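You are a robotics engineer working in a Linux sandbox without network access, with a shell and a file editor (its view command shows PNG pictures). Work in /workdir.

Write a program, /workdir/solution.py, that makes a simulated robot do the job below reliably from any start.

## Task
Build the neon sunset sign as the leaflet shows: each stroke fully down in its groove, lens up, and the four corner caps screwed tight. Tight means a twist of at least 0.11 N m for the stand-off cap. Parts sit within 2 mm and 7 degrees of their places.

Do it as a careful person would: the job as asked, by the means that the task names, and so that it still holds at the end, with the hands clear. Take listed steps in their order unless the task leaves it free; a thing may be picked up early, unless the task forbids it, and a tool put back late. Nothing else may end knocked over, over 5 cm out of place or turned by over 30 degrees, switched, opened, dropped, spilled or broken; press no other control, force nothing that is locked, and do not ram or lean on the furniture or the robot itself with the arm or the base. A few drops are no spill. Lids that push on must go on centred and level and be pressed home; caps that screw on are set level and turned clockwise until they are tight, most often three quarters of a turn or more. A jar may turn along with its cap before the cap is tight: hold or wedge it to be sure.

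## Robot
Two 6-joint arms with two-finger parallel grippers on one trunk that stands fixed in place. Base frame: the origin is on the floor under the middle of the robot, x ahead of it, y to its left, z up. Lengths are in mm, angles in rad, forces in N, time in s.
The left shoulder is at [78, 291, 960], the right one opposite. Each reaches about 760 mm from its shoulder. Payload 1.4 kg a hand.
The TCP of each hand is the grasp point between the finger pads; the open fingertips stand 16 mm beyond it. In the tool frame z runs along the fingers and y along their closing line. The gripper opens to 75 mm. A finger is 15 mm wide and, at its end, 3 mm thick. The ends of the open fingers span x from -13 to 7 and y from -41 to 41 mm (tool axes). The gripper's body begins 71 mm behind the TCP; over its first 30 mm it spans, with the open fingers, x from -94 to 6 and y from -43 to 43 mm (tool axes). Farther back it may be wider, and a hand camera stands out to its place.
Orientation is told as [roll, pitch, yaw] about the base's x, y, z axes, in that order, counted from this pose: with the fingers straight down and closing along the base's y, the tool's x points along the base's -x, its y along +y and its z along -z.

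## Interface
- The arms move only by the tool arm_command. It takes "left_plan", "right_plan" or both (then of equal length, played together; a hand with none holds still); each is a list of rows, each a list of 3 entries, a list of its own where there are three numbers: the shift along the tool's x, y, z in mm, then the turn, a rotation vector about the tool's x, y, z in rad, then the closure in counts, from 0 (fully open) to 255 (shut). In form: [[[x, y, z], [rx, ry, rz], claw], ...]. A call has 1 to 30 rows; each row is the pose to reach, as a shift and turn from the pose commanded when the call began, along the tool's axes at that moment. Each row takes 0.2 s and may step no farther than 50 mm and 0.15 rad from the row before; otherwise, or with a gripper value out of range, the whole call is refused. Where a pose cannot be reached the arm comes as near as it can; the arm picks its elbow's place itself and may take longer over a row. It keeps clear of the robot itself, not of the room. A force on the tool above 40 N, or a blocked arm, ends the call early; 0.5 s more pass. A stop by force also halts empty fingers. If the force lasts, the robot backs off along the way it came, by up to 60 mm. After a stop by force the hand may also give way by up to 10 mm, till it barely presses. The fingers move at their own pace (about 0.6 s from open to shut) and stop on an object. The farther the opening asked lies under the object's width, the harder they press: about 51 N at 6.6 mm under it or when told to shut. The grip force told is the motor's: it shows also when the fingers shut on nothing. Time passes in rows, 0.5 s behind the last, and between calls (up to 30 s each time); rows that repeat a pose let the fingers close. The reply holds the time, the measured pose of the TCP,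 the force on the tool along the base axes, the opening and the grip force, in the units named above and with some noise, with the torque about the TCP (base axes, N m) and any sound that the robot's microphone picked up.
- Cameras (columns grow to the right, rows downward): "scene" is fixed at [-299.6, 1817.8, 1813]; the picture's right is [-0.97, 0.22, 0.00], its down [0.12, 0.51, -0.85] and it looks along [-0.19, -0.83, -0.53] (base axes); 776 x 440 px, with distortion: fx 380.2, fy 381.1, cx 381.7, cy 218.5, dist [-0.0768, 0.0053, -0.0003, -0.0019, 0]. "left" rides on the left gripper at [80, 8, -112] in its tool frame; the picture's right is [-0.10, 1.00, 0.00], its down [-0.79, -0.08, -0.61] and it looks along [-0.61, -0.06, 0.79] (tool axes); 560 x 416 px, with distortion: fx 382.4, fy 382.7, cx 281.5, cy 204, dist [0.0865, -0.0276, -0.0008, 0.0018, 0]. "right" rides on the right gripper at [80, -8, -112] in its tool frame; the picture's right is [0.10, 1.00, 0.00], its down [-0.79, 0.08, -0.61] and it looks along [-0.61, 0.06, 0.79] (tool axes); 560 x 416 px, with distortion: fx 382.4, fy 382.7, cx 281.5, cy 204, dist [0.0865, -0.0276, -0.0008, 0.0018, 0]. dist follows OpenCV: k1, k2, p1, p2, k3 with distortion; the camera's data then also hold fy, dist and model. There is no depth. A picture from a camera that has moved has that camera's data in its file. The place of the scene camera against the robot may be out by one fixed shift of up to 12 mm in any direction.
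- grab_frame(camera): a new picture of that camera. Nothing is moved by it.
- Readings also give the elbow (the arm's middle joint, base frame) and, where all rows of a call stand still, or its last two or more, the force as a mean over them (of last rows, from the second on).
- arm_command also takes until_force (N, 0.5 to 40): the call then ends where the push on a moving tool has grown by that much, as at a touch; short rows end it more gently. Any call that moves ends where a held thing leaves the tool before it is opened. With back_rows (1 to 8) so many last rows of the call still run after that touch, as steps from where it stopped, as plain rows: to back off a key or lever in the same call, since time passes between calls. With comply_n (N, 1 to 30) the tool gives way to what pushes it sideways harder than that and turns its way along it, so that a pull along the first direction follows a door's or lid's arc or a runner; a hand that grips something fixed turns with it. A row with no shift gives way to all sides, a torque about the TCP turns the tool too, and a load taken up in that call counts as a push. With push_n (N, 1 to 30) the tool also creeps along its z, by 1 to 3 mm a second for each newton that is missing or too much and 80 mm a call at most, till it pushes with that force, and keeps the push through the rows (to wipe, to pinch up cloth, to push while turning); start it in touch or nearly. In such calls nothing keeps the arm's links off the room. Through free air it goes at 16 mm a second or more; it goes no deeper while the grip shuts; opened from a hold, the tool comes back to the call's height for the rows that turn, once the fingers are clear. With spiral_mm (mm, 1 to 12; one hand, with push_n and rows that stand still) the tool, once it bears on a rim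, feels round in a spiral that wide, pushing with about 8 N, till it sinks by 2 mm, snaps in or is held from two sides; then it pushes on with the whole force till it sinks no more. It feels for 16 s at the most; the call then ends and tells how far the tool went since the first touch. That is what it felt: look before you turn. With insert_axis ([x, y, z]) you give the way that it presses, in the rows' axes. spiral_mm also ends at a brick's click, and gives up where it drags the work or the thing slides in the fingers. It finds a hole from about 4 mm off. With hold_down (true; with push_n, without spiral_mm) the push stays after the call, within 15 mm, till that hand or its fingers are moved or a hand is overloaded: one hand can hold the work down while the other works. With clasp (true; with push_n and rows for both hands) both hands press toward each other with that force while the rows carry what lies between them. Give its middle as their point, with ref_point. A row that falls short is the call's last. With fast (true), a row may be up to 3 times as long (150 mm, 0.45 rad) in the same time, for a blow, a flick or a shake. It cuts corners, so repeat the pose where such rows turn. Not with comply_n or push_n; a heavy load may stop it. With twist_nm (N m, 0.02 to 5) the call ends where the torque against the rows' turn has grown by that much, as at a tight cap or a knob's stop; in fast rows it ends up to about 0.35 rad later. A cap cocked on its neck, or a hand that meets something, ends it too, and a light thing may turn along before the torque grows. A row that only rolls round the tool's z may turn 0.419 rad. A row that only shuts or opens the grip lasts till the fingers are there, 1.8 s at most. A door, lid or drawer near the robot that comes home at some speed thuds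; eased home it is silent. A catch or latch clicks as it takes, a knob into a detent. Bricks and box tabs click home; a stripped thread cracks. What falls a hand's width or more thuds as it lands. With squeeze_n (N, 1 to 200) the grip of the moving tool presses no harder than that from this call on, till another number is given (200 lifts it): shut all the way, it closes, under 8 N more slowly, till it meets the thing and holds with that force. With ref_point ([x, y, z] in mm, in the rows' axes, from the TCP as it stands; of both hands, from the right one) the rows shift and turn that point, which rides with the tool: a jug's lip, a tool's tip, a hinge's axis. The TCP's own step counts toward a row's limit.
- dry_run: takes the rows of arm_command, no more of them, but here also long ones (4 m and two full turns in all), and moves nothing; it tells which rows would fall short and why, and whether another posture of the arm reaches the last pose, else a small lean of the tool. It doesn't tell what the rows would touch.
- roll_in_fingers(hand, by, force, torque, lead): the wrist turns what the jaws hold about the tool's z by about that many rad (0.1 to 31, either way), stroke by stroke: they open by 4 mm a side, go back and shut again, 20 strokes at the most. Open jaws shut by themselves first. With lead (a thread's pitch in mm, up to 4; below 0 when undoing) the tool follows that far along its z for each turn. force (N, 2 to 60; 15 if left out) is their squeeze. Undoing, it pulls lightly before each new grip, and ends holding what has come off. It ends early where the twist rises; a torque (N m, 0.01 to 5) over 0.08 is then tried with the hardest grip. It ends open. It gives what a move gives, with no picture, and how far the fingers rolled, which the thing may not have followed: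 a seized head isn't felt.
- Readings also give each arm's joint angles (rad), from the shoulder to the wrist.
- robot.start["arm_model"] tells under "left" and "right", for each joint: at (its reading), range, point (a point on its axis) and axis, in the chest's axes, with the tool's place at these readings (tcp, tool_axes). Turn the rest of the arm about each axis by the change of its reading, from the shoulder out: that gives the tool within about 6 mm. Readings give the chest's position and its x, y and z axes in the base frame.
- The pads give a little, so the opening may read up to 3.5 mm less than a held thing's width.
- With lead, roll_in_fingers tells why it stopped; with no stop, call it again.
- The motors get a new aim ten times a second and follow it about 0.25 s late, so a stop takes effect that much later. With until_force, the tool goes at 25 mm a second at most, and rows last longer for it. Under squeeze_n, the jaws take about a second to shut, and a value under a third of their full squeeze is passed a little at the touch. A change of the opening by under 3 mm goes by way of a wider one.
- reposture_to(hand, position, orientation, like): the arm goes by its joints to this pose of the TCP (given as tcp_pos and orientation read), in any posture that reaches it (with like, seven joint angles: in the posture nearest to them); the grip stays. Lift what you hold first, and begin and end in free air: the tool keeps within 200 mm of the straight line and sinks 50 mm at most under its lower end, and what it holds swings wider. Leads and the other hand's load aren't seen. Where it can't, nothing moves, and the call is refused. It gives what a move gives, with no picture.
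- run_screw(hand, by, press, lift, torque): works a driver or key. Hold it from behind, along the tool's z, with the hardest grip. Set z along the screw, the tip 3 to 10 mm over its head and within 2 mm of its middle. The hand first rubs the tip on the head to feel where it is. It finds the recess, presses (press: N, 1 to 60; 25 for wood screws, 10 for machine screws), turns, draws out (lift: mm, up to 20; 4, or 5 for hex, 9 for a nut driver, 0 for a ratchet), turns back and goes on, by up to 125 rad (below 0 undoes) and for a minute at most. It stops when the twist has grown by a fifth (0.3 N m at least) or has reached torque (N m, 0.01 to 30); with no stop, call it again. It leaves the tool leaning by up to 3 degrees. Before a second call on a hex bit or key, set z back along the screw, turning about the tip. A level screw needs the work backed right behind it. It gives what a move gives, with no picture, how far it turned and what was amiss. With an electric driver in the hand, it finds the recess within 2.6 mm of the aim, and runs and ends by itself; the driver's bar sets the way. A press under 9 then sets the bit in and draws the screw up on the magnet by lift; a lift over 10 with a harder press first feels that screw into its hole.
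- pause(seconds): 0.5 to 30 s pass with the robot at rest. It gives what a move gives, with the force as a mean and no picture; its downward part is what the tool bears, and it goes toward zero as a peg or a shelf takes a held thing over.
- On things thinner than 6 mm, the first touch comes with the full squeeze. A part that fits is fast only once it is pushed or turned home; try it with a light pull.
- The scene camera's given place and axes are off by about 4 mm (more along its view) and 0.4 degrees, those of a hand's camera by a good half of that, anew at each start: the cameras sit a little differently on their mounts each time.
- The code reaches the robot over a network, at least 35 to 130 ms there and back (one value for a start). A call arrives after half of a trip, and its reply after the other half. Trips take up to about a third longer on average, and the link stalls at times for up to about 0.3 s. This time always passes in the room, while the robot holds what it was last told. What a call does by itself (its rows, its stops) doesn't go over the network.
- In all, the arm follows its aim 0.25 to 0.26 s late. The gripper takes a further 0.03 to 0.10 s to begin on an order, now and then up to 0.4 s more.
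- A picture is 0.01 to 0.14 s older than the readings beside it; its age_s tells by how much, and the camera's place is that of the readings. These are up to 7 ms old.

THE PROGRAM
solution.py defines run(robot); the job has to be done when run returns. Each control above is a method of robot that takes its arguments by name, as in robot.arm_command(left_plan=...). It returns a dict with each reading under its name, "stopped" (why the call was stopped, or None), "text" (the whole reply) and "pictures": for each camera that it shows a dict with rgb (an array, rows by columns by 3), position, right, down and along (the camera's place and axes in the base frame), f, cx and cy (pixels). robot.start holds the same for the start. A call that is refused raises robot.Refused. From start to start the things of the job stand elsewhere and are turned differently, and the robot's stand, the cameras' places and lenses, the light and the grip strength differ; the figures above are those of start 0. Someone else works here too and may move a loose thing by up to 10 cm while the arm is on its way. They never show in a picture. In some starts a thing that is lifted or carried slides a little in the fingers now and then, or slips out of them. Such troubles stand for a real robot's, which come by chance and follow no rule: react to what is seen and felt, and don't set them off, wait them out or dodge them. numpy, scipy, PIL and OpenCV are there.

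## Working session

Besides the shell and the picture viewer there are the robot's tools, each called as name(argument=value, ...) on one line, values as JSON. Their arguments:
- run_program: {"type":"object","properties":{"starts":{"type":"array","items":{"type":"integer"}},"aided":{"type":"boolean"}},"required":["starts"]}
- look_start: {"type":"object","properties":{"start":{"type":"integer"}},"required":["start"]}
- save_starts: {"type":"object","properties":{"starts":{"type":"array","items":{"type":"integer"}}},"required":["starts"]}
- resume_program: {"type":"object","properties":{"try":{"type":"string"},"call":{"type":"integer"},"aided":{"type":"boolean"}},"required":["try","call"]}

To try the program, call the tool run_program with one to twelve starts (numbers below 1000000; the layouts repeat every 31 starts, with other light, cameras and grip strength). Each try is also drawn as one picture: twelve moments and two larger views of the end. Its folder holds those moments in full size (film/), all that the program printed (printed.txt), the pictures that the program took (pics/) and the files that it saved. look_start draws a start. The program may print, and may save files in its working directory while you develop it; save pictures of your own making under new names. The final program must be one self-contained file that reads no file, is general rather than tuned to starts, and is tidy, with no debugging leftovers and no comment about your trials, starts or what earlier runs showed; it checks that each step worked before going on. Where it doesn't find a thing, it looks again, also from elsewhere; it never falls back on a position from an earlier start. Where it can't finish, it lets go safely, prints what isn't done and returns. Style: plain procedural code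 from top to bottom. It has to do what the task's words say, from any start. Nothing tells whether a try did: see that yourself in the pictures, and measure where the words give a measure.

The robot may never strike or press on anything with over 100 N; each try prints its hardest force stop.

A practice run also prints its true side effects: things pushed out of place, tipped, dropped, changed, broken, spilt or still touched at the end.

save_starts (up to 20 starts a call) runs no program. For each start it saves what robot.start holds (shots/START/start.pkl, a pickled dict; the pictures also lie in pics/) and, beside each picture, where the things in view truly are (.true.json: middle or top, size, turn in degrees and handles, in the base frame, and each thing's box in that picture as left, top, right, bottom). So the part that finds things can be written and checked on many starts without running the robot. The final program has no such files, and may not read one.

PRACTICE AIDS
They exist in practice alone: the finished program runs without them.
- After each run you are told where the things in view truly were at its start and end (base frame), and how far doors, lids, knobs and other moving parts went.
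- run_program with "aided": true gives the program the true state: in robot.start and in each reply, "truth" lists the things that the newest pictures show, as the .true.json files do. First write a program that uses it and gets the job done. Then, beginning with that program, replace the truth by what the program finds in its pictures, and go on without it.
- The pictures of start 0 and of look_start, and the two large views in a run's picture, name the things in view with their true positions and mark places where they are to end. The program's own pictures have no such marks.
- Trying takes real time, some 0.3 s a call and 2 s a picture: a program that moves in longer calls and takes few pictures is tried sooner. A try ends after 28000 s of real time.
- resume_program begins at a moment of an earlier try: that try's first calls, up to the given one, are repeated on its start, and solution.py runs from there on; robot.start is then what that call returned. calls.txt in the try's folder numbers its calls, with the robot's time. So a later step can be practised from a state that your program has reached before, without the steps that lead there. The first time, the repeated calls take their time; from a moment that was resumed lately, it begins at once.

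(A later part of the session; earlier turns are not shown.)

```bash
cd /workdir/dev; cat src/p7_a_look.py src/p7_b_handle.py
```

```text
# ---------------------------------------------------------------- looking again

def known(kind):
    return [thing for thing in WORLD['things'] if thing['kind'] == kind]


def forget(thing):
    WORLD['things'] = [other for other in WORLD['things'] if other is not thing]


def nearer_hand(point):
    return min(HANDS, key=lambda hand: norm(point - SHOULDER[hand]))


def visit(hand, T):
    """A view from this pose, with the other arm out of the way."""
    park(OTHER[hand])
    travel(hand, T, SHUT)
    return look(hand)


def views_of(point, distance, first=None):
    """Views of a point, one after the other, from ever other sides."""
    first = first or nearer_hand(point)
    for hand, roll, tilt in ((first, 0, 0), (first, 60, 10), (OTHER[first], 0, 10), (first, -60, 10)):
        T = view_pose(hand, point, distance, roll * SIDE[hand], tilt)
        if T is not None:
            yield visit(hand, T)


def close_views(hand, T, degrees):
    """Close views of a thing at the pose T from about these directions in its frame, then from farther off."""
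    maps, poses = height_maps(), []
    for off in np.radians([0, 25, -25, 50, -50]):
        for yaw in yaw_of(T) + np.radians(degrees) + off:
            for tilt in np.radians([15, 25, 33]):
                at = tool_pose(T[:3, 3] + [-12 * math.cos(yaw), -12 * math.sin(yaw), 62], yaw, tilt)
                if ease(hand, at) > 0.03 and clearance(maps, at, hand_points(hand, 50)) > 15:
                    poses.append((3 * abs(off) + norm(turn_of(inverse(tool(hand)) @ at)), yaw, at))
                    break
    while poses:
        _, yaw, at = min(poses, key=lambda entry: entry[0])
        poses = [entry for entry in poses if abs(wrap(entry[1] - yaw)) > 0.6]
        park(OTHER[hand])
        travel(hand, at, claw_for(50))
        yield look(hand)
    yield from views_of(T[:3, 3], 220)


def loose_pixels(view):
    """The free pixels less those of the strokes and caps that are in place."""
    board, mask = WORLD['board'], view['free'].copy()
    for groove in WORLD['filled']:
        mask[silhouette(view, GROOVES[groove][0], board @ seat_of(groove), 3) > 0] = 0
    for stud in WORLD['capped']:
        mask[silhouette(view, 'cap', pose(stud_place(stud) + [0, 0, 2]), 5) > 0] = 0
    return mask


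def without_grooves(view, mask):
    """A mask less the empty grooves, whose floors look like white strokes."""
    mask = mask.copy()
    for groove, (kind, *_) in enumerate(GROOVES):
        pixels = project(view, apply(WORLD['board'] @ seat_of(groove), MESHES[kind][:, [1, 9]] + [0, 0, 1]))
        if groove not in WORLD['filled'] and at_pixels(view['free'], pixels).any():
            cv2.polylines(mask, [np.int32(pixels[:, 0]), np.int32(pixels[:, 1])], False, 0, 3)
            cv2.fillPoly(mask, [np.int32(np.vstack([pixels[:, 0], pixels[::-1, 1]]))], 0)
    return mask


def take_in(view, kind):
    """Notes a thing of this kind that the view shows and that isn't known yet; True if there is one."""
    mask, beside_board = loose_pixels(view), off_board(view)
    loose = dict(view, free=without_grooves(view, mask) if COLOUR_OF[kind] == 'white' else mask)
    kinds = [other for other, colour in COLOUR_OF.items() if colour == COLOUR_OF[kind]]
    wanted = kinds if COLOUR_OF[kind] == 'yellow' else [kind]
    fits = (find_things(loose, kinds, TABLE_Z, lambda place: on_open_table(place) and beside_board(place))
            + find_things(loose, kinds, BOARD_Z, lambda place: not beside_board(place)))
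    log('  take_in', kind, [(f['kind'], f['pose'][:3, 3].round().tolist(), round(float(f['score']), 2)) for f in fits])  #DBG
    new = [fit for fit in fits if fit['kind'] in wanted and fit['score'] > 0.42
           and all(norm((fit['pose'] - thing['pose'])[:2, 3]) > 13 for other in wanted for thing in known(other))]
    if new:
        fit = max(new, key=lambda fit: fit['score'])
        on_board = fit['pose'][2, 3] > TABLE_Z + 15
        WORLD['things'].append(new_thing(fit['kind'], levelled(fit['pose'], BOARD_Z if on_board else TABLE_Z), on_board))
    return bool(new)


def search(kind, near):
    """Looks for a missing thing, first near a place and then all over the table."""
    log('SEARCH', kind, near)  #DBG
    if any(take_in(view, kind) for view in views_of(near, 270)):
        return True
    locate_board()
    poses = [(hand, polar_pose(hand, *spot)) for hand in HANDS for spot in SURVEY]
    poses.sort(key=lambda entry: (entry[0] != nearer_hand(near), norm(entry[1][:2, 3] - near[:2]) // 150))
    return any(take_in(visit(hand, T), kind) for hand, T in poses)


def see_board(view, near, hidden=0):
    """Measures where the board lies as this hand sees it in this posture; False if it isn't seen."""
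    board, about = WORLD['board'], pose((near[0], near[1], BOARD_Z))
    view = dict(view, free=view['free'] & (1 - hidden))
    fit = fit_board(view, inverse(view['camera']) @ board,
                    stiffness=stiffness_about(board, about, (3, 3, 1.0, 0.004, 0.004, 0.02)))
    if fit:  #DBG
        d = inverse(about) @ view['camera'] @ fit['relative'] @ inverse(board) @ about  #DBG
        log('  board', d[:3, 3], np.degrees(turn_of(d)), fit['hits'], fit['share'])  #DBG
    if not fit or fit['hits'] < 30 or fit['share'] < 0.52:
        return False
    WORLD['board'] = view['camera'] @ fit['relative']
    return True


def locate_board(hand=None):
    """Finds the board anew, from views of the whole of it; False if it isn't found."""
    board = WORLD['board']
    for count, view in enumerate(views_of(board[:3, 3], 280, hand)):
        view = dict(view, free=view['free'] & (1 - held_pixels(view)))
        fit = search_board(view, board[:2, 3], 135, yaw_of(board) + np.radians(np.arange(-45, 46, 3)) * (1 + count // 2))
        T = fit and view['camera'] @ fit['relative']
        log('  locate', fit and (fit['hits'], round(float(fit['share']), 2), T[:3, 3].round(1).tolist(), round(math.degrees(yaw_of(T)), 1), round(lean_of(T), 1)), true_board())  #DBG
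        if fit and fit['hits'] > 130 and abs(T[2, 3] - BOARD_Z) < 8 and lean_of(T) < 3:
            WORLD['board'] = levelled(T, BOARD_Z)
            return True
    return False


# ---------------------------------------------------------------- picking up and putting down

def holding(hand):
    held = ARM[hand]['held']
    return held is not None and -4.5 < ARM[hand]['width'] - GRASPS[held['kind']]['width'][held['grasp']] < 3


def held_pose(hand):
    return tool(hand) @ ARM[hand]['held']['grip']


def held_pixels(view):
    held = ARM[view['hand']]['held']
    return silhouette(view, held['kind'], held_pose(view['hand']), 4) if held else 0


def close_spread(thing):
    return np.diag(1 / np.square([30, 30, 1.5 if thing['askew'] else 0.7, 0.003, 0.003, 0.001 if thing['kind'] == 'cap' else 1.0]))


def refit(view, thing, reaches=(10, 7, 5, 3, 2)):
    """Corrects a thing's pose from close by; False if it isn't there as it was thought to be."""
    kind, T = thing['kind'], thing['pose']
    fit = fit_thing(view, kind, T, close_spread(thing), reaches)
    if fit:  #DBG
        log('  refit', kind, (fit['pose'] - T)[:3, 3], math.degrees(wrap(yaw_of(fit['pose']) - yaw_of(T))), fit['hits'], fit['share'], fit['miss'])  #DBG
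    if not fit or fit['share'] < 0.35:
        return thing['askew'] and overlap(view, kind, T)[0] > 0.35
    if COLOUR_OF[kind] == 'yellow' and fit['miss'] > 0.6 and not thing['askew']:
        rival = ray_fit(view, 'fallen ray' if kind == 'ray' else 'ray', fit['pose'], close_spread(thing))
        if rival and rival['miss'] < fit['miss'] - 0.2:
            return False
    thing['pose'] = fit['pose']
    return True


WALLS = {kind: stroke_mesh(kind, np.array([(side, z) for side in (4, -4) for z in (4, 6, 8, 10, 11)]), 0.5).reshape(-1, 3)
         for kind in LINES}


def squared_up(kind, grip, width):
    """A thing's pose in the tool's frame once the closing pads have turned and centred it."""
    if kind not in WALLS:
        return shifted(grip, (0, -grip[1, 3], 0))
    for _ in range(2):
        x, y, z = apply(grip, WALLS[kind]).T
        touched = (z < TIP[2]) & (x < FINGER[0, 1]) & (x > np.interp(-z, -FINGER[:, 0], FINGER[:, 2])) & (np.abs(y) < width / 2 + 8)
        if touched.sum() > 3:
            points = np.c_[x, y, z][touched]
            turns = [turned(np.eye(4), angle * grip[:3, 2], points.mean(0)) for angle in np.radians(np.arange(-12, 12.1, 0.25))]
            turn = min(turns, key=lambda turn: np.ptp(apply(turn, points)[:, 1]))
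            across = apply(turn, points)[:, 1]
            grip = shifted(turn @ grip, (0, -(across.max() + across.min()) / 2, 0))
    return grip


def see_grip(view):
    """Measures how the held thing lies in the fingers; it can slide there only along the pads."""
    held, at = ARM[view['hand']]['held'], true_pose(view['hand'], view['joints'])
    T, pads, mesh = at @ held['taken'], at @ pose(TIP), MESHES[held['kind']]
    firm, slid = (fit_thing(view, held['kind'], T, stiffness_about(T, pads, spread), reaches) for spread, reaches in (
        ((0.2, 0.2, 0.03, 0.001, 0.001, 0.002), (5, 3, 2, 2)), ((1, 0.2, 0.3, 0.001, 0.02, 0.002), (12, 9, 6, 4, 3, 2, 2))))
    log('  grip', *[fit and ((inverse(at) @ fit['pose'] - held['taken'])[:3, 3].round(1).tolist(), round(float(fit['share']), 2), round(float(fit['miss']), 2)) for fit in (firm, slid)])  #DBG
    if (slid and slid['miss'] < min(firm['miss'] - 0.35 if firm else 1.0, 1.0)
            and norm(apply(slid['pose'], mesh) - apply(T, mesh)).mean() > 2.2):
        held['grip'] = held['taken'] = inverse(at) @ slid['pose']
        log('SLID')  #DBG
    elif firm and firm['share'] > 0.4:
        held['grip'] = inverse(at) @ firm['pose']


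def let_go(hand, room):
    """Opens the fingers by this much, and wider where there is space for that, and leaves upward."""
    unload(hand)
    maps, width, held = height_maps(), ARM[hand]['width'] + room, ARM[hand]['held']
    if held:
        draw_thing(maps[0], held['kind'], held_pose(hand))
    for _ in range(3):
        width += 3 * (clearance(maps, raised(tool(hand), 4), hand_points(hand, width + 7)) > 0)
    set_grip(hand, width)
    ARM[hand]['held'] = None
    rise(hand, 38)


def find_dropped(hand):
    """Looks for the thing that this hand has lost."""
    kind, below = ARM[hand]['held']['kind'], apply(tool(hand), TIP) * [1, 1, 0] + [0, 0, TABLE_Z + 15]
    log('DROPPED', kind, below, ARM[hand]['width'])  #DBG
    ARM[hand]['held'] = None
    set_grip(hand, ARM[hand]['width'] + PICK_ROOM)
    rise(hand, 30)
    search(kind, below)


def pick(plan):
    """Takes a thing as planned; False, with what is known brought up to date, where that fails."""
    hand, thing, grasp = plan['hand'], plan['thing'], plan['grasp']
    kind, (degrees, wider, _) = thing['kind'], SKEWS[plan['skew']]
    table, hold = GRASPS[kind], skewed(kind, grasp, degrees)
    opening = table['width'][grasp] + PICK_ROOM + wider + 6 * thing['askew']
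    park(OTHER[hand])
    travel(hand, within_reach(hand, raised(thing['pose'] @ hold, 40)), claw_for(opening))
    for height, reaches, allowed in ((40, (10, 7, 5, 3, 2), 12), (15, (6, 4, 3, 2), 5)):
        if height < 40:
            settle(hand, raised(thing['pose'] @ hold, height), 3, 5, 0.03, 2)
        view, expected = look(hand), thing['pose']
        if not refit(view, thing, reaches):
            forget(thing)
            if not take_in(view, kind):
                search(kind, expected[:3, 3])
            return False
        if norm((thing['pose'] - expected)[:3, 3]) > allowed or abs(wrap(yaw_of(thing['pose']) - yaw_of(expected))) > 0.25:
            return False
    goal = thing['pose'] @ hold
    if settle(hand, goal, 2.2, 1.2, 0.025) or norm(miss_of(hand, goal)[0] * [1, 1, 1.6]) < 4.5:
        set_grip(hand, 0, squeeze_n=200)
    grip = squared_up(kind, inverse(tool(hand)) @ goal @ inverse(table['pose'][grasp]), table['width'][grasp])
    ARM[hand]['held'] = dict(thing, grasp=grasp, grip=grip, taken=grip)
    log('closed', ARM[hand]['width'], WORLD['reply'][hand + '_grasp_force'], 'level', thing['pose'][2, 3], 'miss', miss_of(hand, goal)[0])  #DBG
    if not holding(hand):
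        blame(thing, hand, grasp)
        let_go(hand, max(4, opening - ARM[hand]['width']))
        return False
    forget(thing)
    see_grip(look(hand))
    return True


def carry(hand, T):
    """Brings the held thing to the pose T; False, after a search for it, if it is lost on the way."""
    park(OTHER[hand])
    for _ in range(2):
        if travel(hand, within_reach(hand, T @ inverse(ARM[hand]['held']['grip']))) or not holding(hand):
            break
    if not holding(hand):
        find_dropped(hand)
    return holding(hand)


def put_down(hand, place):
    """Sets the held thing down on the table."""
    held = ARM[hand]['held']
    if not carry(hand, raised(place, 9)):
        return
    see_grip(look(hand))
    goal, lag = place @ inverse(held['grip']), lag_of(hand)
    drive(hand, [pushing(hand, raised(goal, height), apply(goal, TIP), (0, 0, -force), lag)
                 for height, force in ((5, 0), (2, 0), (-1, 0.5), (-3, 1.2), (-3, 1.2))])
    log('DOWN', held['kind'], (held_pose(hand) - place)[:3, 3])  #DBG
    thing = dict(new_thing(held['kind'], levelled(held_pose(hand), TABLE_Z)), moves=held['moves'] + 1, troubles=held['troubles'])
    let_go(hand, PICK_ROOM)
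    WORLD['things'].append(thing)


def any_grasp(kind):
    return {hand: GRASPS[kind]['cost'] for hand in HANDS}


def set_aside(hand, onward=None):
    """Puts the held thing on a free place, from where it can be taken by a grasp of low onward cost."""
    held = ARM[hand]['held']
    grasps = np.arange(len(GRASPS[held['kind']]['cost']))
    first = {other: np.where((grasps == held['grasp']) & (other == hand), 0, np.inf) for other in HANDS}
    plan = staging_plan(held, first, onward or any_grasp(held['kind'])) or staging_plan(held, first, first)
    put_down(hand, plan['place'] if plan else held['pose'])


def move_away(thing, avoid):
    """Takes a thing to a place outside of an area of the map; False if no way to do that is seen."""
    maps = height_maps()
    picks = {hand: pick_costs(hand, thing, maps) for hand in HANDS}
    plan = staging_plan(thing, {hand: picks[hand][0] for hand in HANDS}, any_grasp(thing['kind']), avoid)
    log('AWAY', thing['kind'], thing['pose'][:2, 3], plan and plan['place'][:2, 3])  #DBG
    if plan and pick(dict(plan, thing=thing, skew=picks[plan['hand']][1][plan['grasp']])):
        put_down(plan['hand'], plan['place'])
    return plan is not None


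def can_pick(thing, maps):
    return any(np.isfinite(pick_costs(hand, thing, maps)[0]).any() for hand in HANDS)


def clear_round(thing):
    """Moves away a neighbour that keeps the hands from a thing; False if that wouldn't help."""
    others = sorted((other for other in WORLD['things'] if other is not thing),
                    key=lambda other: norm((other['pose'] - thing['pose'])[:3, 3]))[:5]
    if not can_pick(thing, height_maps(without=others)):
        return False
    round_about = np.uint8(norm(MAP_POINTS - thing['pose'][:3, 3]) < 150)
    others.sort(key=lambda other: not can_pick(thing, height_maps(without=[other])))
    return any(move_away(other, round_about) for other in others)


# ---------------------------------------------------------------- raking in what lies too far off

RAKE_STROKE = 75.0
# The jib's corner, with x along its long side and its foot turned back toward y.
HOOK = flat_pose(*-LINE_MIDDLES['jib'], 0, math.atan2(*-LINES['jib'][0][::-1]))


def raking_ways(hand, thing, maps):
    """For each grasp of the jib the cost of hooking it behind a thing, and the jib's pose for that."""
    table, line = GRASPS['jib'], apply(thing['pose'], MESHES[thing['kind']].mean(1)) * [1, 1, 0]
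    middle, points = line.mean(0), line[3:-3:2] if len(line) > 8 else line[:1]
    outward = math.atan2(*(middle - SHOULDER[hand])[1::-1])
    entries = [(flat_pose(*point[:2], TABLE_Z + 3, outward + turn) @ pose((0.67 * aside + short, -aside, 0)) @ inverse(HOOK),
                norm(point - middle) / 25 + aside / 30 + short / 30 + abs(turn))
               for point in points for turn in np.radians([-30, -20, -10, 0, 10, 20, 30])
               for aside in (14, 18, 22, 26, 30) for short in (14, 20, 26, 32)]
    poses, penalties = map(np.array, zip(*entries))
    outline = stroke_mesh('jib', np.array([[8.0, 0], [4, 0], [0, 0], [-4, 0], [-8, 0]])).reshape(-1, 3)
    free = clearance(maps[:1] * 2, poses, (outline, outline + [0, 0, 4])) > 1
    poses, penalties = poses[free], penalties[free]
    costs, places = np.full(len(table['cost']), np.inf), np.zeros(table['pose'].shape)
    holds = inverse(HOOK) @ table['pose']
    for grasp in np.nonzero((holds[:, 0, 3] < -45) & (holds[:, 0, 2] > 0.5) & free.any())[0]:
        total = penalties + pose_costs(hand, poses @ table['pose'][grasp], np.full(len(poses), 12), maps)
        costs[grasp], places[grasp] = total.min(), poses[total.argmin()]
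    return costs, places


def rake(thing):
    """Draws a thing nearer, with the loose jib for a hook; False where that can't be done."""
    def finish(hand, _):
        return raking_ways(hand, thing, height_maps(without=known('jib')))[0] - 3

    far = min(norm((thing['pose'][:3, 3] - SHOULDER[hand])[:2]) for hand in HANDS) > 480
    if not far or thing['kind'] == 'jib' or not known('jib') or not any(np.isfinite(finish(hand, None)).any() for hand in HANDS):
        return False
    hand = fetch('jib', finish)
    if hand is None:
        return False
    held, seen = ARM[hand]['held'], thing['pose']
    place = raking_ways(hand, thing, height_maps())[1][held['grasp']]
    log('RAKE', thing['kind'], seen[:2, 3], place[:3, 3])  #DBG
    pull = RAKE_STROKE * unit((SHOULDER[hand] - seen[:3, 3]) * [1, 1, 0])
    if carry(hand, raised(place, 24)):
        view = look(hand)
        see_grip(view)
        refit(dict(view, free=view['free'] & (1 - held_pixels(view))), thing)
        goal = shifted(place, (thing['pose'] - seen)[:3, 3]) @ inverse(held['grip'])
        settle(hand, within_reach(hand, goal), 3, 2.5, 0.03, 3)
        look(hand)  #DBG
        lag = lag_of(hand)
        drive(hand, [pushing(hand, shifted(goal, share * pull), goal[:3, 3], np.zeros(3), lag)
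                     for share in np.linspace(0.1, 1, 10)])
        look(hand)  #DBG
        drive(hand, [shifted(aim(hand), -0.08 * pull)])
        rise(hand, 35)
        thing['pose'] = shifted(thing['pose'], 0.8 * pull)
        set_aside(hand)
        forget(thing)
        search(thing['kind'], thing['pose'][:3, 3])
    return True
```

```bash
cd /workdir/dev; cat src/p7_c_board.py src/p7_d_stroke.py
```

```text
# ---------------------------------------------------------------- moving the board

EASY_RADIUS, NEAREST_STUD, STUD_OPENING = 503.0, 275.0, 24.0
STUD_POINTS = np.c_[STUDS, np.zeros(4)]


def hover(hand, goal, claw=None):
    """Brings the held thing, or else the TCP, over the board to goal(), and measures the board from there."""
    for attempt in range(3):
        WORLD['board'], held = levelled(WORLD['board'], BOARD_Z), ARM[hand]['held']
        if not held:
            park(OTHER[hand])
            travel(hand, within_reach(hand, goal()), claw)
        elif not carry(hand, goal()):
            return False
        view = look(hand)
        if held:
            see_grip(view)
        if see_board(view, goal()[:3, 3], held_pixels(view)) or attempt == 2:
            return True
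        locate_board(hand)


def board_distance(A, B):
    """How far the studs lie apart, in the mean, between poses of the board."""
    return norm(STUD_POINTS @ np.swapaxes((A - B)[..., :3, :3], -1, -2) + (A - B)[..., None, :3, 3]).mean(-1)


def gap_to_board(boards, thing):
    """How far a thing lies outside of the board at these poses."""
    points = apply(thing['pose'], MESHES[thing['kind']][::2, ::5].reshape(-1, 3))
    local = (points - boards[..., None, :3, 3]) @ boards[..., :3, :2]
    return (np.abs(local) - BOARD_HALF).max(-1).min(-1)


def board_goal():
    """The best place for the board: its studs in easy reach, and no loose thing shut in by it."""
    board, maps = levelled(WORLD['board'], BOARD_Z), height_maps()
    boards = np.array([board] + [flat_pose(board[0, 3] + x, board[1, 3] + y, BOARD_Z, yaw_of(board) + yaw)
                                 for x in range(-225, 76, 15) for y in range(-180, 181, 15)
                                 for yaw in np.radians(range(-48, 49, 8))])
    studs = STUD_POINTS @ np.swapaxes(boards[:, :3, :3], 1, 2) + boards[:, None, :3, 3]
    radii = np.minimum(*[norm((studs - SHOULDER[hand])[..., :2]) for hand in HANDS])
    costs = np.maximum(radii - EASY_RADIUS, 0).sum(1) / 10
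    rim = box_points((*-BOARD_HALF - 20, 0), (*BOARD_HALF + 20, 1), 30)[::2]
    cells = np.rint(cells_of(rim @ np.swapaxes(boards[:, :3, :3], 1, 2) + boards[:, None, :3, 3]))
    fits = at_pixels(WORLD['table'] & (WORLD['fixtures'] <= TABLE_Z), cells).all(1) & (studs[..., 0].min(1) > NEAREST_STUD)
    costs[1:] += np.where(fits, 3 + board_distance(boards, board) / 60, np.inf)[1:]
    for thing in WORLD['things']:
        close = gap_to_board(boards, thing) < 34
        if thing['askew']:
            continue
        if close[0] and not can_pick(thing, maps):
            costs += 25 * close
        else:
            costs[1:] += 0.6 * close[1:]
    return boards[costs.argmin()]


def dragged(board, stud, shift):
    """Where the board comes to lie when one of its studs is drawn by this shift."""
    for _ in range(8):
        lever = np.cross([0, 0, 1], board[:3, :3] @ STUD_POINTS[stud]) / norm(STUDS[stud])
        slide = np.linalg.solve(np.eye(3) + np.outer(lever, lever), shift / 8)
        board = flat_pose(*board[:3, 3] + slide, yaw_of(board) + lever @ slide / norm(STUDS[stud]))
    return board


def pull_board(goal):
    """Draws the board by a bare stud toward a pose; False if no pull would bring it nearer."""
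    board, maps, table, pulls = levelled(WORLD['board'], BOARD_Z), height_maps(), GRASPS['cap'], []
    for stud in set(range(len(STUDS))) - WORLD['capped']:
        shift = apply(goal, STUD_POINTS[stud]) - apply(board, STUD_POINTS[stud])
        shift *= min(1, 75 / (norm(shift) + 1e-6))
        gain = board_distance(board, goal) - board_distance(dragged(board, stud, shift), goal)
        holds = shifted(table['pose'], stud_place(stud) - [0, 0, 1.5])
        for hand in HANDS if gain > 4 else ():
            costs = table['cost'] + pose_costs(hand, holds, np.full(len(holds), STUD_OPENING), maps) + pose_costs(
                hand, shifted(holds, shift), np.full(len(holds), 8), (WORLD['fixtures'],) * 2)
            pulls.append((costs.min() - gain / 6, stud, hand, costs.argmin(), shift.tolist()))
    cost, stud, hand, grasp, shift = min(pulls, default=[np.inf] * 5)
    if not np.isfinite(cost):
        return False

    def hold():
        return shifted(table['pose'][grasp], stud_place(stud) - [0, 0, 1.5])

    log('PULL', stud, hand, np.array(shift), 'tilt', round(math.degrees(TILTS[grasp % len(TILTS)])))  #DBG
    hover(hand, lambda: raised(hold(), 24), claw_for(STUD_OPENING))
    if board_distance(levelled(WORLD['board'], BOARD_Z), board) > 15:
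        return True
    settle(hand, hold(), 2.5, 1.8, 0.04, 4)
    lag = lag_of(hand)
    set_grip(hand, 0, squeeze_n=30)
    start = tool(hand)
    if 2 < ARM[hand]['width'] < 9:
        path = [shifted(start, share * np.array(shift)) for share in np.linspace(0, 1, 12)]
        drive(hand, [pushing(hand, T, apply(T, TIP), 4 * unit(np.array(shift)), lag) for T in path])
    log('  pulled', ARM[hand]['width'], apply(tool(hand), TIP) - apply(start, TIP), WORLD['reply'][hand + '_force'])  #DBG
    WORLD['board'] = dragged(board, stud, (apply(tool(hand), TIP) - apply(start, TIP)) * [1, 1, 0])
    log('  foreseen', WORLD['board'][:2, 3], math.degrees(yaw_of(WORLD['board'])))  #DBG
    let_go(hand, STUD_OPENING - 6)
    locate_board(hand)
    return True


def arrange_board():
    """Moves the board where that is needed, having cleared its way; False if it stays where it is."""
    locate_board()
    start, goal = levelled(WORLD['board'], BOARD_Z), board_goal()
    log('ARRANGE', start[:2, 3], math.degrees(yaw_of(start)), goal[:2, 3], math.degrees(yaw_of(goal)))  #DBG
    if board_distance(start, goal) < 10:
        return False
    boards = np.array([blend(start, goal, share) for share in np.linspace(0, 1, 6)])
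    way, stuck = np.max([board_footprint(T, 25) for T in boards], 0), []
    for _ in range(2 * len(WORLD['things'])):
        things = [thing for thing in WORLD['things'] if not any(thing is other for other in stuck)
                  and gap_to_board(boards, thing).min() < min(32, gap_to_board(start, thing) - 3)]
        if not things:
            break
        if not move_away(things[0], way):
            stuck.append(things[0])
    for _ in range(10):
        if board_distance(levelled(WORLD['board'], BOARD_Z), goal) < 12 or not pull_board(goal):
            break
    return board_distance(levelled(WORLD['board'], BOARD_Z), start) > 8


# ---------------------------------------------------------------- fetching

def fetch(kind, finish):
    """Gets a thing into a hand that can bring it to its goal, at the cost finish(hand, maps); the hand, or None."""
    arranged = False
    for _ in range(16):
        if kind == 'ray' and known('fallen ray') and not known(kind):
            if not stand_up():
                return None
            continue
        if not known(kind):
            if kind == 'fallen ray' or not search(kind, WORLD['board'][:3, 3]):
                return None
            continue
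        askew = [thing for thing in known(kind) if thing['askew']]
        maps = height_maps(without=askew)
        costs = {hand: finish(hand, maps) for hand in HANDS}
        awkward = min((costs[hand] + GRASPS[kind]['cost']).min() for hand in HANDS) > 7
        plan = plan_for(askew or known(kind), costs)
        log('PLAN', kind, plan and (plan['hand'], round(float(plan['cost']), 1), plan['thing']['pose'][:3, 3].round().tolist(), 'tilt', round(180 - lean_of(GRASPS[kind]['pose'][plan['grasp']])), 'skew', int(plan['skew']), plan['place'][:2, 3].tolist() if 'place' in plan else ''))  #DBG
        if plan is None and any(clear_round(thing) for thing in known(kind) if not can_pick(thing, height_maps())):
            continue
        if (plan is None or awkward and not askew) and not arranged:
            arranged = True
            if arrange_board():
                continue
        if plan is None:
            if not any(rake(thing) for thing in known(kind) if not can_pick(thing, maps)):
                return None
        elif pick(plan):
            if 'place' not in plan:
                return plan['hand']
            put_down(plan['hand'], plan['place'])
    return None


def tell_sides(thing):
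    """Looks along a fallen ray, from either end, to tell its lens from its foot."""
    flip, for_flip = flat_pose(0, 0, 0, math.pi), 0.0
    for _, view in zip(range(3), close_views(nearer_hand(thing['pose'][:3, 3]), thing['pose'], (0, 180))):
        fits = [ray_fit(view, 'fallen ray', thing['pose'] @ T, close_spread(thing), (0,)) for T in (np.eye(4), flip)]
        log('  fallen', [fit and round(float(fit['miss']), 2) for fit in fits], true_near(thing['pose'][:3, 3]))  #DBG
        if all(fits) and min(fit['miss'] for fit in fits) < 0.85:
            thing['pose'], for_flip = fits[0]['pose'], for_flip + fits[0]['miss'] - fits[1]['miss']
        if abs(for_flip) > 0.25:
            break
    thing['pose'] = thing['pose'] @ (flip if for_flip > 0 else np.eye(4))


def stand_up():
    """Takes a fallen ray by its ends and sets it on its foot; False if it can't be taken."""
    for thing in known('fallen ray'):
        tell_sides(thing)
    hand = fetch('fallen ray', lambda hand, maps: GRASPS['fallen ray']['righting'])
    if hand is None:
        return not known('fallen ray')
    held, holds = ARM[hand]['held'], GRASPS['ray']['pose']
    grip = held['grip'] @ FALL
    grasp = np.argmin(((holds - inverse(grip))[:, :3, :3] ** 2).sum((1, 2)))
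    log('STAND UP', hand, np.degrees(turn_of(grip @ pose() @ holds[grasp])))  #DBG
    # The wrist turns as far as the table lets it; the ray drops through the last few degrees.
    grip[:3, :3] = holds[grasp, :3, :3].T
    ARM[hand]['held'] = dict(new_thing('ray', levelled(held['pose'], TABLE_Z)), grasp=grasp, grip=grip, taken=grip)
    rise(hand, 45)
    set_aside(hand)
    return True


# ---------------------------------------------------------------- setting a stroke in

# Where the lead comes down, along the groove from its end and across it.
TAPS = [(-3, 0), (-3.5, -2.3), (-3.5, 2.3), (-5.5, 0)]
TAP_FORCE, END_FORCE, WAG = 2.5, 2.8, math.radians(1.5)


def press_in(hand, way, slack):
    """From above its groove, taps a stroke's lead in and then lowers the rest; True if it went down to within slack."""
    held, side = ARM[hand]['held'], way['side']
    mouth, end = raised(WORLD['board'] @ way['seat'] @ way['frame'], GROOVE_DEPTH), way['frame'][:3, 3]

    def lead_place():
        T = inverse(mouth) @ held_pose(hand) @ way['frame']
        return T[:3, 3] - [0, 0, FOOT_HALF_WIDTH * abs(T[2, 1])]

    def step(place, force=(0, 0, 0), share=1.0, yaw=0.0):
        T = led_in(way, place, share, yaw)
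        at = T @ inverse(held['grip'])
        return pushing(hand, at, apply(T, end) if share else apply(at, TIP), mouth[:3, :3] @ force, lag)

    def note(tag):  #DBG
        log('  I', tag, lead_place(), np.degrees(turn_of(inverse(mouth) @ held_pose(hand) @ way['frame'])))  #DBG

    rim = 0.0
    for x, y in TAPS:
        y = side * (y - 6 * way['roll'])
        lag = lag_of(hand) if lead_place()[2] > rim + 2 else lag
        drive(hand, [step((x, y, rim + height)) for height in (5, 4, 3.3, 3)])
        note('near')  #DBG
        lag = lag_of(hand)
        drive(hand, [step((x, y, rim + 3 - 6 * share), (0, 0, -TAP_FORCE * share ** 2)) for share in (0.3, 0.6, 0.85, 1)]
              + [step((x, y + side * share, rim - 4), (0, side * share * TAP_FORCE, -TAP_FORCE))
                 for share in (0, 0.5, 1, 1, 0.3)])
        note('tap')  #DBG
        if lead_place()[2] < rim - 2.6:
            break
        rim = max(rim, lead_place()[2] - 0.5)
        drive(hand, [step((x, y, height)) for height in (rim, rim + 3)])
    else:
        return False
    x, y, floor = lead_place()
    drive(hand, [step((x + share * (0.5 - x), y / 2, floor), (share * END_FORCE, across * side, -1))
                 for share, across in ((0.3, 0.5), (0.7, 1), (1, 0), (1, -1), (1, 0), (1, 1), (1, 0))])
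    note('along')  #DBG
    if lead_place()[0] > 6.3 or lead_place()[2] > floor + 1.7:
        return False
    shares = (0.88, 0.76, 0.65, 0.55, 0.46, 0.38, 0.31, 0.25, 0.2, 0.15, 0.11, 0.07, 0.04, 0.02, 0.01, 0.01)
    drive(hand, [step((0.5, 0, floor), (END_FORCE, 1.2 * math.cos(turn), -1.5 - 2 * (1 - share)), share, WAG * math.sin(turn))
                 for share, turn in zip(shares, np.arange(1, 17) * math.pi / 2)])
    note('level')  #DBG
    if norm(lead_place()[:2]) > 9:
        return False
    for wider in (1, 2):
        turns = np.arange(12) * math.pi / 3
        sizes = np.minimum(1, np.minimum(turns + 0.6, turns[-1] - turns) / 2)
        drive(hand, [step((0, 0, floor), (3 * size * math.cos(turn), 3 * size * math.sin(turn), -2.5 - 0.35 * turn), 0,
                          wider * size * WAG * math.sin(1.5 * turn)) for size, turn in zip(sizes, turns)])
        note('final')  #DBG
        if lead_place()[2] < floor + 1.3:
            break
    return lead_place()[2] < floor + slack and holding(hand)


def seat_offset(view, groove):
    """How far a stroke appears from its seat at the most; None where the view doesn't tell."""
    kind, seat = GROOVES[groove][0], seat_of(groove)
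    if not see_board(view, (WORLD['board'] @ seat)[:3, 3], silhouette(view, kind, WORLD['board'] @ seat, 7)):
        return None
    T, line = WORLD['board'] @ seat, MESHES[kind][:, 5]
    fit = fit_thing(view, kind, T, np.diag(1 / np.square([5, 5, 0.02, 0.001, 0.001, 0.2])), (8, 5, 3, 2), sunk=True)
    offset = norm(apply(fit['pose'], line) - apply(T, line)).max() if fit and fit['share'] > 0.3 else np.inf
    log('  offset', groove, offset, fit and (fit['hits'], round(float(fit['share']), 2)), true_near(T[:3, 3]))  #DBG
    return offset


def is_seated(hand, groove):
    """Looks from up to four sides whether a stroke is down in its groove."""
    offsets = []
    for _, view in zip(range(4), close_views(hand, WORLD['board'] @ seat_of(groove), (90, -90))):
        offset = seat_offset(view, groove)
        offsets += [] if offset is None else [offset]
        if offsets and (offsets[0] < 1.4 or len(offsets) > 1 and max(offsets) < 2.0):
            return True
        if len(offsets) == 3 or len(offsets) == 2 and min(offsets) > 2.5:
            break
    return not offsets or np.median(offsets) < 2.0


def try_groove(hand, groove):
    """Tries the best ways into a groove with the held stroke; True if it is down."""
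    ways, costs = ways_into(groove), way_costs(hand, groove, [ARM[hand]['held']['grasp']], height_maps())[:, 0]
    for slack in (1.3, 2.6):
        way = ways[np.argmin(costs)]
        log('WAY', groove, round(math.degrees(yaw_of(way['frame']))), way['side'], round(math.degrees(way['pitch'])), round(math.degrees(way['roll'])), costs.min())  #DBG
        costs[np.argmin(costs)] += 1.2
        if not hover(hand, lambda: led_in(way, (-3, 0, 12))):
            return False
        log('  joints', ARM[hand]['joints'])  #DBG
        if press_in(hand, way, slack):
            return True
        log('NOT DOWN')  #DBG
        unload(hand)
    return False


def give_back(hand, finish):
    """Sets aside a held thing that wouldn't go in, to be taken afresh and in another way."""
    held, maps = ARM[hand]['held'], height_maps()
    blame(held, hand, held['grasp'])
    set_aside(hand, {other: finish(other, maps) + GRASPS[held['kind']]['cost'] + held['troubles'][other] for other in HANDS})


def note_unseated(groove):
    """Finds a stroke that lies on the board about its groove."""
    log('NOT SEATED', groove)  #DBG
    kind, seat = GROOVES[groove][0], WORLD['board'] @ seat_of(groove)
    WORLD['filled'].discard(groove)
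    if not any(take_in(view, kind) for view in views_of(seat[:3, 3], 220)):
        WORLD['things'].append(new_thing(kind, raised(seat, 3), askew=True))


def build_stroke(groove):
    def finish(hand, maps):
        return groove_costs(hand, groove, maps)

    for _ in range(5):
        hand = fetch(GROOVES[groove][0], finish)
        if hand is None:
            return False
        if try_groove(hand, groove):
            let_go(hand, RELEASE_ROOM)
            if is_seated(hand, groove):
                WORLD['filled'].add(groove)
                return True
            note_unseated(groove)
        elif holding(hand):
            give_back(hand, finish)
    return False


def unseated_grooves():
    """Looks over the whole sign once more; the grooves whose strokes are no longer down."""
    doubtful = set(WORLD['filled'])
    for x, y in ((-95, 40), (-70, -60), (70, -60), (80, 30), (0, 50)):
        for view in views_of(apply(WORLD['board'], (x, y, 0)), 210):
            for groove in sorted(doubtful):
                seat = WORLD['board'] @ seat_of(groove)
                if overlap(view, GROOVES[groove][0], seat)[1] > 0.9 and norm((seat - view['camera'])[:3, 3]) < 270:
                    offset = seat_offset(view, groove)
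                    doubtful -= {groove} if offset is not None and offset < 1.2 else set()
            break
    log('DOUBTFUL', sorted(doubtful))  #DBG
    return [groove for groove in sorted(doubtful) if not is_seated(nearer_hand((WORLD['board'] @ seat_of(groove))[:3, 3]), groove)]
```

```bash
cd /workdir/dev; cat src/p7_e_cap.py src/p8_main.py src/dbg.py; cat src/p6_survey.py
```

```text
# ---------------------------------------------------------------- screwing a cap on

CAP_OPENING = 2 * CAP_RADIUS + 8
TIGHT_TWIST = 0.17


def press_on(hand, stud, heading):
    """Taps the held cap down over a stud; True if the stud went into it."""
    held = ARM[hand]['held']

    def goal(place):
        return flat_pose(*stud_place(stud) + place, heading - heading_of(inverse(held['grip'])))

    def cap_place():
        return held_pose(hand)[:3, 3] - stud_place(stud)

    def step(place, force=(0, 0, 0)):
        return pushing(hand, goal(place) @ inverse(held['grip']), stud_place(stud) + place, force, lag)

    run = np.linspace(-4.5, 4.5, 19)
    spots = np.dstack(np.meshgrid(run, run)).reshape(-1, 2)
    for _ in range(2):
        if not hover(hand, lambda: goal((0, 0, STUD_HEIGHT + 12))):
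            return False
        lag, odds = lag_of(hand), np.exp(-0.5 * (norm(spots) / 1.5) ** 2)
        for _ in range(9):
            x, y = spots[np.argmax(cv2.blur(odds.reshape(19, 19), (3, 3)))]
            drive(hand, [step((x, y, STUD_HEIGHT + height)) for height in (5, 4, 3.3, 3)])
            log('  C near', x, y, cap_place())  #DBG
            lag = lag_of(hand)
            drive(hand, [step((x, y, STUD_HEIGHT + 3 - 6 * share), (0, 0, -1.5 * share ** 2)) for share in (0.3, 0.6, 0.85, 1)]
                  + [step((x, y, STUD_HEIGHT - 3), (2 * size * math.cos(turn), 2 * size * math.sin(turn), -1.5))
                     for size, turn in zip((0.6, 1, 1, 1, 1, 1, 1, 0.5, 0), np.arange(9) * math.pi / 3)])
            log('  C tap', cap_place())  #DBG
            if cap_place()[2] < STUD_HEIGHT - 2.6:
                x, y, _ = cap_place()
                drive(hand, [step((x, y, 3), (*force, -3)) for force in ((1.5, 0), (0, 1.5), (-1.5, 0), (0, -1.5), (0, 0))])
                log('  C final', cap_place())  #DBG
                if 1.5 < cap_place()[2] < STUD_HEIGHT - 3 and norm(cap_place()[:2]) < 6:
                    return holding(hand)
                break
            odds *= 1 - 0.85 * np.exp(-0.5 * (norm(spots - cap_place()[:2]) / 1.1) ** 2)
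            drive(hand, [step((x, y, STUD_HEIGHT + height)) for height in (0, 3)])
        log('NOT ON')  #DBG
        unload(hand)
    return False


def cap_pixels(view, stud):
    return silhouette(view, 'cap', pose(stud_place(stud) + [0, 0, 3]), 6)


def tighten(hand, stud):
    """Turns a cap, stroke by stroke, until two strokes running have met the twist of a tight one."""
    way = turning_way(hand, stud, height_maps())
    if way is None:
        return False
    first, last = way['middle'] + way['sweep'] / 2, way['middle'] - way['sweep'] / 2
    log('TURNING', stud, hand, np.degrees([way['tilt'], way['sweep']]))  #DBG

    def hold(heading):
        return hold_at(stud_place(stud) + [0, 0, 3], heading, way['tilt'])

    def heading():
        return way['middle'] + wrap(heading_of(tool(hand)) - way['middle'])

    def arc_to(end, step):
        return [hold(angle) for angle in np.linspace(heading(), end, math.ceil(abs(end - heading()) / step) + 2)[1:]]

    total, stops, misses, unseen = 0.0, 0, 0, 0.0
    hover(hand, lambda: raised(hold(first), 25), claw_for(CAP_OPENING + 4))
    while stops < 2 and total < 12 * math.pi and misses < 4:
        if unseen > 7:
            view, unseen = look(hand), 0
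            see_board(view, stud_place(stud), cap_pixels(view, stud))
            log('  cap', true_near(stud_place(stud)), true_board())  #DBG
        anchor(hand)
        settle(hand, hold(first), 2.5, 3.5, 0.1, 2)
        set_grip(hand, 0, squeeze_n=35)
        start, gripped = heading(), ARM[hand]['width'] > 2 * CAP_RADIUS - 5
        ran = gripped and drive(hand, arc_to(last, 0.13), twist_nm=TIGHT_TWIST)
        angle, gripped = start - heading(), ARM[hand]['width'] > 2 * CAP_RADIUS - 5
        log('TURN', ran, math.degrees(angle), math.degrees(total), miss_of(hand, hold(heading()))[0], ARM[hand]['width'], WORLD['reply'][hand + '_grasp_force'])  #DBG
        total, unseen = total + max(angle, 0.2), unseen + angle
        stops = 0 if ran or not gripped else stops + 1 if angle < 0.6 else 1
        set_grip(hand, CAP_OPENING)
        if not gripped:
            misses += 1
            rise(hand, 25)
            hover(hand, lambda: raised(hold(first), 25))
        elif stops < 2:
            drive(hand, arc_to(first, 0.28), fast=True)
    rise(hand, 38)
    return stops == 2


def cap_height(hand, stud):
    """How high a cap's foot stands over the board; None if no cap is seen on the stud."""
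    def views():
        yield look(hand)
        yield from close_views(hand, pose(stud_place(stud)), range(0, 360, 60))

    for _, view in zip(range(4), views()):
        seen = see_board(view, stud_place(stud), cap_pixels(view, stud))
        fit = fit_thing(view, 'cap', pose(stud_place(stud) + [0, 0, 2.5]),
                        np.diag(1 / np.square([0.03, 0.03, 10, 0.001, 0.001, 0.001])), (8, 5, 3, 2))
        log('  cap height', seen, fit and (round(fit['pose'][2, 3] - stud_place(stud)[2], 1), round(fit['share'], 2)), true_near(stud_place(stud)))  #DBG
        if seen and fit and fit['share'] > 0.45:
            return fit['pose'][2, 3] - stud_place(stud)[2]
    return None


def build_cap(stud):
    def finish(hand, maps):
        return stud_costs(hand, stud, maps)

    for _ in range(4):
        hand = fetch('cap', finish)
        if hand is None:
            return
        way = turning_way(hand, stud, height_maps())
        if not (way and press_on(hand, stud, way['middle'])):
            if holding(hand):
                give_back(hand, finish)
            continue
        let_go(hand, RELEASE_ROOM + 3)
        if cap_height(hand, stud) is None and any(take_in(view, 'cap') for view in views_of(stud_place(stud), 240)):
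            continue
        for _ in range(3):
            tight, height = tighten(hand, stud), cap_height(hand, stud)
            if tight and (height is None or height < 1.6):
                WORLD['tight'].add(stud)
                break
        WORLD['capped'].add(stud)
        return


# ---------------------------------------------------------------- the job

def rake_in_far_things():
    """While the jib is still loose, draws in what will be out of reach when its turn comes."""
    def too_far(thing):
        turn = KINDS.index(thing['kind']) if thing['kind'] in KINDS else len(KINDS)
        earlier = [other for other in WORLD['things'] if other['kind'] in KINDS[:turn]]
        return gap_to_board(WORLD['board'], thing) > 34 and not can_pick(thing, height_maps(without=earlier))

    for _ in range(6):
        if not any(rake(thing) for thing in WORLD['things'] if too_far(thing)):
            return


def mend_strokes():
    """Checks all strokes that are in, and sets those in again that have come up."""
    for groove in unseated_grooves():
        note_unseated(groove)
        build_stroke(groove)


def build_sign():
    """Does the leaflet's steps in their order, and ends at the first one that can't be done."""
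    if not survey():
        return
    arrange_board()
    for groove, (kind, *_) in enumerate(GROOVES):
        log('GROOVE', groove, kind)  #DBG
        if kind == 'jib':
            rake_in_far_things()
        if not build_stroke(groove):
            log('FAILED', groove)  #DBG
            continue  #DBG
            return
    mend_strokes()
    arrange_board()
    for stud in sorted(range(len(STUDS)), key=lambda stud: -stud_place(stud)[0]):
        log('STUD', stud)  #DBG
        build_cap(stud)
    mend_strokes()


def hands_clear():
    for hand in HANDS:
        if holding(hand):
            set_aside(hand)
        park(hand)


def run(robot):
    begin(robot)
    try:  #DBG
        work(robot)  #DBG
    finally:  #DBG
        dump()  #DBG
def work(robot):  #DBG
    for step in (build_sign, hands_clear):
        try:
            step()
        except robot.Refused as refusal:
            print('The robot refused a move:', refusal)
    undone = [f'{kind} (step {groove + 1})' for groove, (kind, *_) in enumerate(GROOVES) if groove not in WORLD['filled']]
    undone += [f'cap {stud + 1}' for stud in range(len(STUDS)) if stud not in WORLD['tight']]
    print('Not done: ' + ', '.join(undone) if undone else 'The sign is built.')

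import pickle, time, copy  #DBG
VIEWS = []  #DBG
TRACE = []  #DBG
def log(*a):  #DBG
    line = ' '.join(str(x) for x in ['[%.0f c%d v%d]' % (WORLD.get('time', 0), WORLD.get('calls', 0), len(VIEWS) - 1)] + [np.round(x, 2).tolist() if isinstance(x, (np.ndarray, float, np.floating)) else x for x in a])  #DBG
    open('log.txt', 'a').write(line + '\n')  #DBG
def trace(tag, reply, plans):  #DBG
    TRACE.append((tag, {k: v for k, v in reply.items() if k not in ('pictures', 'truth')}, {h: ARM[h]['aim'].copy() for h in HANDS}))  #DBG
    WORLD['calls'] = WORLD.get('calls', 0) + 1  #DBG
    extra = [l for l in reply['text'].split('\n') if l and not l.startswith(('left_', 'right_', 'chest', 't:', 'stops so far')) and 'joints allow' not in l]  #DBG
    if extra: log('TEXT', *extra)  #DBG
def snapshot():  #DBG
    return copy.deepcopy(dict(arm={h: dict(ARM[h], held=ARM[h]['held'] and dict(ARM[h]['held'], view=None)) for h in HANDS}, world={k: v for k, v in WORLD.items() if k not in ('robot', 'table', 'unseen', 'fixtures', 'misses', 'reply', 'truth', 'views')}))  #DBG
def keep_view(view, picture):  #DBG
    WORLD['calls'] = WORLD.get('calls', 0) + 1  #DBG
    view['n'] = len(VIEWS)  #DBG
    s = snapshot()  #DBG
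    for h in HANDS: s['arm'][h]['sights'] = [0] * len(s['arm'][h]['sights'])  #DBG
    VIEWS.append(dict(hand=view['hand'], joints=view['joints'], width=view['width'], picture={k: v for k, v in picture.items() if k != 'rgb'}, state=s, truth=WORLD.get('truth')))  #DBG
def dump():  #DBG
    pickle.dump(dict(views=VIEWS, trace=TRACE, arm={h: dict(ARM[h], held=None) for h in HANDS}, world={k: v for k, v in WORLD.items() if k not in ('robot', 'views')}), open('dump.pkl', 'wb'))  #DBG
def off_seat(T, groove, board=None):  #DBG
    d = inverse((WORLD['board'] if board is None else board) @ seat_of(groove)) @ T  #DBG
    if d[0, 0] < 0: d = pose(turn=(0, 0, math.pi)) @ d  #DBG
    return np.r_[d[:3, 3], np.degrees(turn_of(d))]  #DBG
def true_near(place):  #DBG
    things = [t for t in WORLD.get('truth') or [] if 'board' not in t['name']]  #DBG
    t = min(things, key=lambda t: norm(np.array(t['centre']) - place), default=None)  #DBG
    return t and (t['name'], t['centre'], t.get('yaw'), t.get('tilt'), t.get('foot_top_z'))  #DBG
def true_board():  #DBG
    return [(t['centre'][:2], t['yaw']) for t in WORLD.get('truth') or [] if 'board' in t['name']]  #DBG

# ---------------------------------------------------------------- the survey

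# Heading, radius, height and tilt of the hand for views of the whole table.
SURVEY = [(30, 130, 945, 8), (-5, 130, 945, 8), (-50, 170, 945, 10), (-32, 300, 955, 10), (-28, 410, 945, 14),
          (-3, 380, 950, 12), (24, 370, 950, 12), (10, 250, 950, 6)]
# Distance, roll, tilt, sideways lean and the place looked at, for the calibration's views of the board.
BOARD_VIEWS = [(280, -85, 25, 0, 0, 40), (200, -45, 15, -15, -40, 60), (200, 0, 35, 0, 30, -40),
               (220, 20, -5, 0, -60, 70), (270, 45, 25, 15, 0, 0), (220, 90, 20, 0, 0, 60), (180, -15, 10, 0, -40, 90)]


def begin(robot):
    WORLD.clear()
    WORLD.update(robot=robot, board=flat_pose(-900, 0, BOARD_Z, 0), filled=set(), capped=set(), tight=set(),
                 things=[], fixtures=PLATE)
    for hand in HANDS:
        ARM[hand] = {'errors': np.zeros(len(ERROR_SPREAD)), 'sights': [], 'claw': 0, 'adrift': False, 'held': None,
                     'wood': np.array([166.0, 138.0, 99.0])}
        if hand in robot.start['pictures']:
            learn_wood(hand, robot.start['pictures'][hand]['rgb'])
    take_readings(robot.start)
    for hand in HANDS:
        ARM[hand]['aim'] = ARM[hand]['read']


def refreshed(view):
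    """The view with its camera's pose by the newest calibration."""
    view['camera'] = true_pose(view['hand'], view['joints']) @ true_mount(view['hand'])
    view['free'] = free_of_hand(view)
    return view


def board_known():
    return WORLD['board'][0, 3] > 0


def sight_board(view):
    """Looks for the board in a view, and adds what is seen of it to the calibration."""
    board = WORLD['board']
    if board_known():
        fit = search_board(refreshed(view), board[:2, 3], 60, yaw_of(board) + np.radians(np.arange(-15, 16, 3)))
    else:
        fit = search_board(refreshed(view), (500, 0), 270, np.radians(np.arange(0, 360, 4)))
    if fit and fit['hits'] > (80 if board_known() else 150):
        if not board_known():
            WORLD['board'] = levelled(view['camera'] @ fit['relative'], BOARD_Z)
        record_board(view, fit)
        calibrate()
    log('board', view['hand'], fit and (fit['hits'], round(fit['share'], 2)), WORLD['board'][:2, 3])  #DBG


def levelled(T, level):
    return flat_pose(T[0, 3], T[1, 3], level, yaw_of(T))


def off_board(view):
    """A test for places on the table that the board doesn't hide in this view."""
    def test(place):
        seen = apply(inverse(WORLD['board']), on_level(view, project(view, place), BOARD_Z)[0])
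        return (np.abs(seen[:2]) > BOARD_HALF).any()
    return test


def on_open_table(place):
    cell = np.rint(cells_of(place)).astype(int)
    return at_pixels(WORLD['table'], cell) and not at_pixels(WORLD['fixtures'] > TABLE_Z + 42, cell)


def sightings(views):
    """The loose things in these views; each as a list of its sightings, the best one first."""
    fits, groups = [], []
    for view in views:
        beside_board = off_board(view)
        for fit in find_things(view, KINDS, where=lambda place: on_open_table(place) and beside_board(place)):
            fits.append(dict(fit, view=view))
    for fit in sorted(fits, key=lambda fit: -fit['score']):
        group = next((group for group in groups if norm((group[0]['pose'] - fit['pose'])[:2, 3]) < 22), None)
        if group is None and fit['score'] > 0.5:
            groups.append([fit])
        elif group and group[0]['kind'] == fit['kind']:
            group.append(fit)
    return groups


def survey():
    """Finds the board, calibrates both arms on it, and finds all that lies on the table; False without a board."""
    views = []
    for hand in HANDS:
        park(hand)
    for hand in HANDS:
        for heading, radius, z, tilt in SURVEY:
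            travel(hand, polar_pose(hand, heading, radius, z, tilt), SHUT)
            views.append(look(hand))
            if heading < -20:
                sight_board(views[-1])
        for distance, roll, tilt, side, x, y in BOARD_VIEWS if board_known() else []:
            s = SIDE[hand]
            T = view_pose(hand, WORLD['board'][:3, 3] + [x, y * s, 0], distance, roll * s, tilt, side * s)
            if T is not None and travel(hand, T):
                views.append(look(hand))
                sight_board(views[-1])
        park(hand)
    if not board_known():
        return False
    map_table([refreshed(view) for view in views])
    groups = sightings(views)
    marks = []
    for number, group in enumerate(groups):
        for fit in group:
            if fit['score'] > 0.62 and fit['sight'] > 0.9:
                view, middle = fit['view'], apply(fit['pose'], [0, 0, CAP_HEIGHT if fit['kind'] == 'cap' else 8])
                marks.append({'hand': view['hand'], 'joints': view['joints'], 'thing': number,
                              'line': apply(inverse(view['camera']), middle), 'height': middle[2]})
    calibrate(marks)
    WORLD['things'] = [new_thing(group[0]['kind'], levelled(group[0]['pose'], TABLE_Z)) for group in groups]
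    log('things', sorted((g[0]['kind'], g[0]['pose'][:2, 3].round().tolist(), round(float(g[0]['score']), 2), len(g)) for g in groups))  #DBG
    log('errors', *[ARM[h]['errors'] / ERROR_SPREAD for h in HANDS])  #DBG
    return True
```

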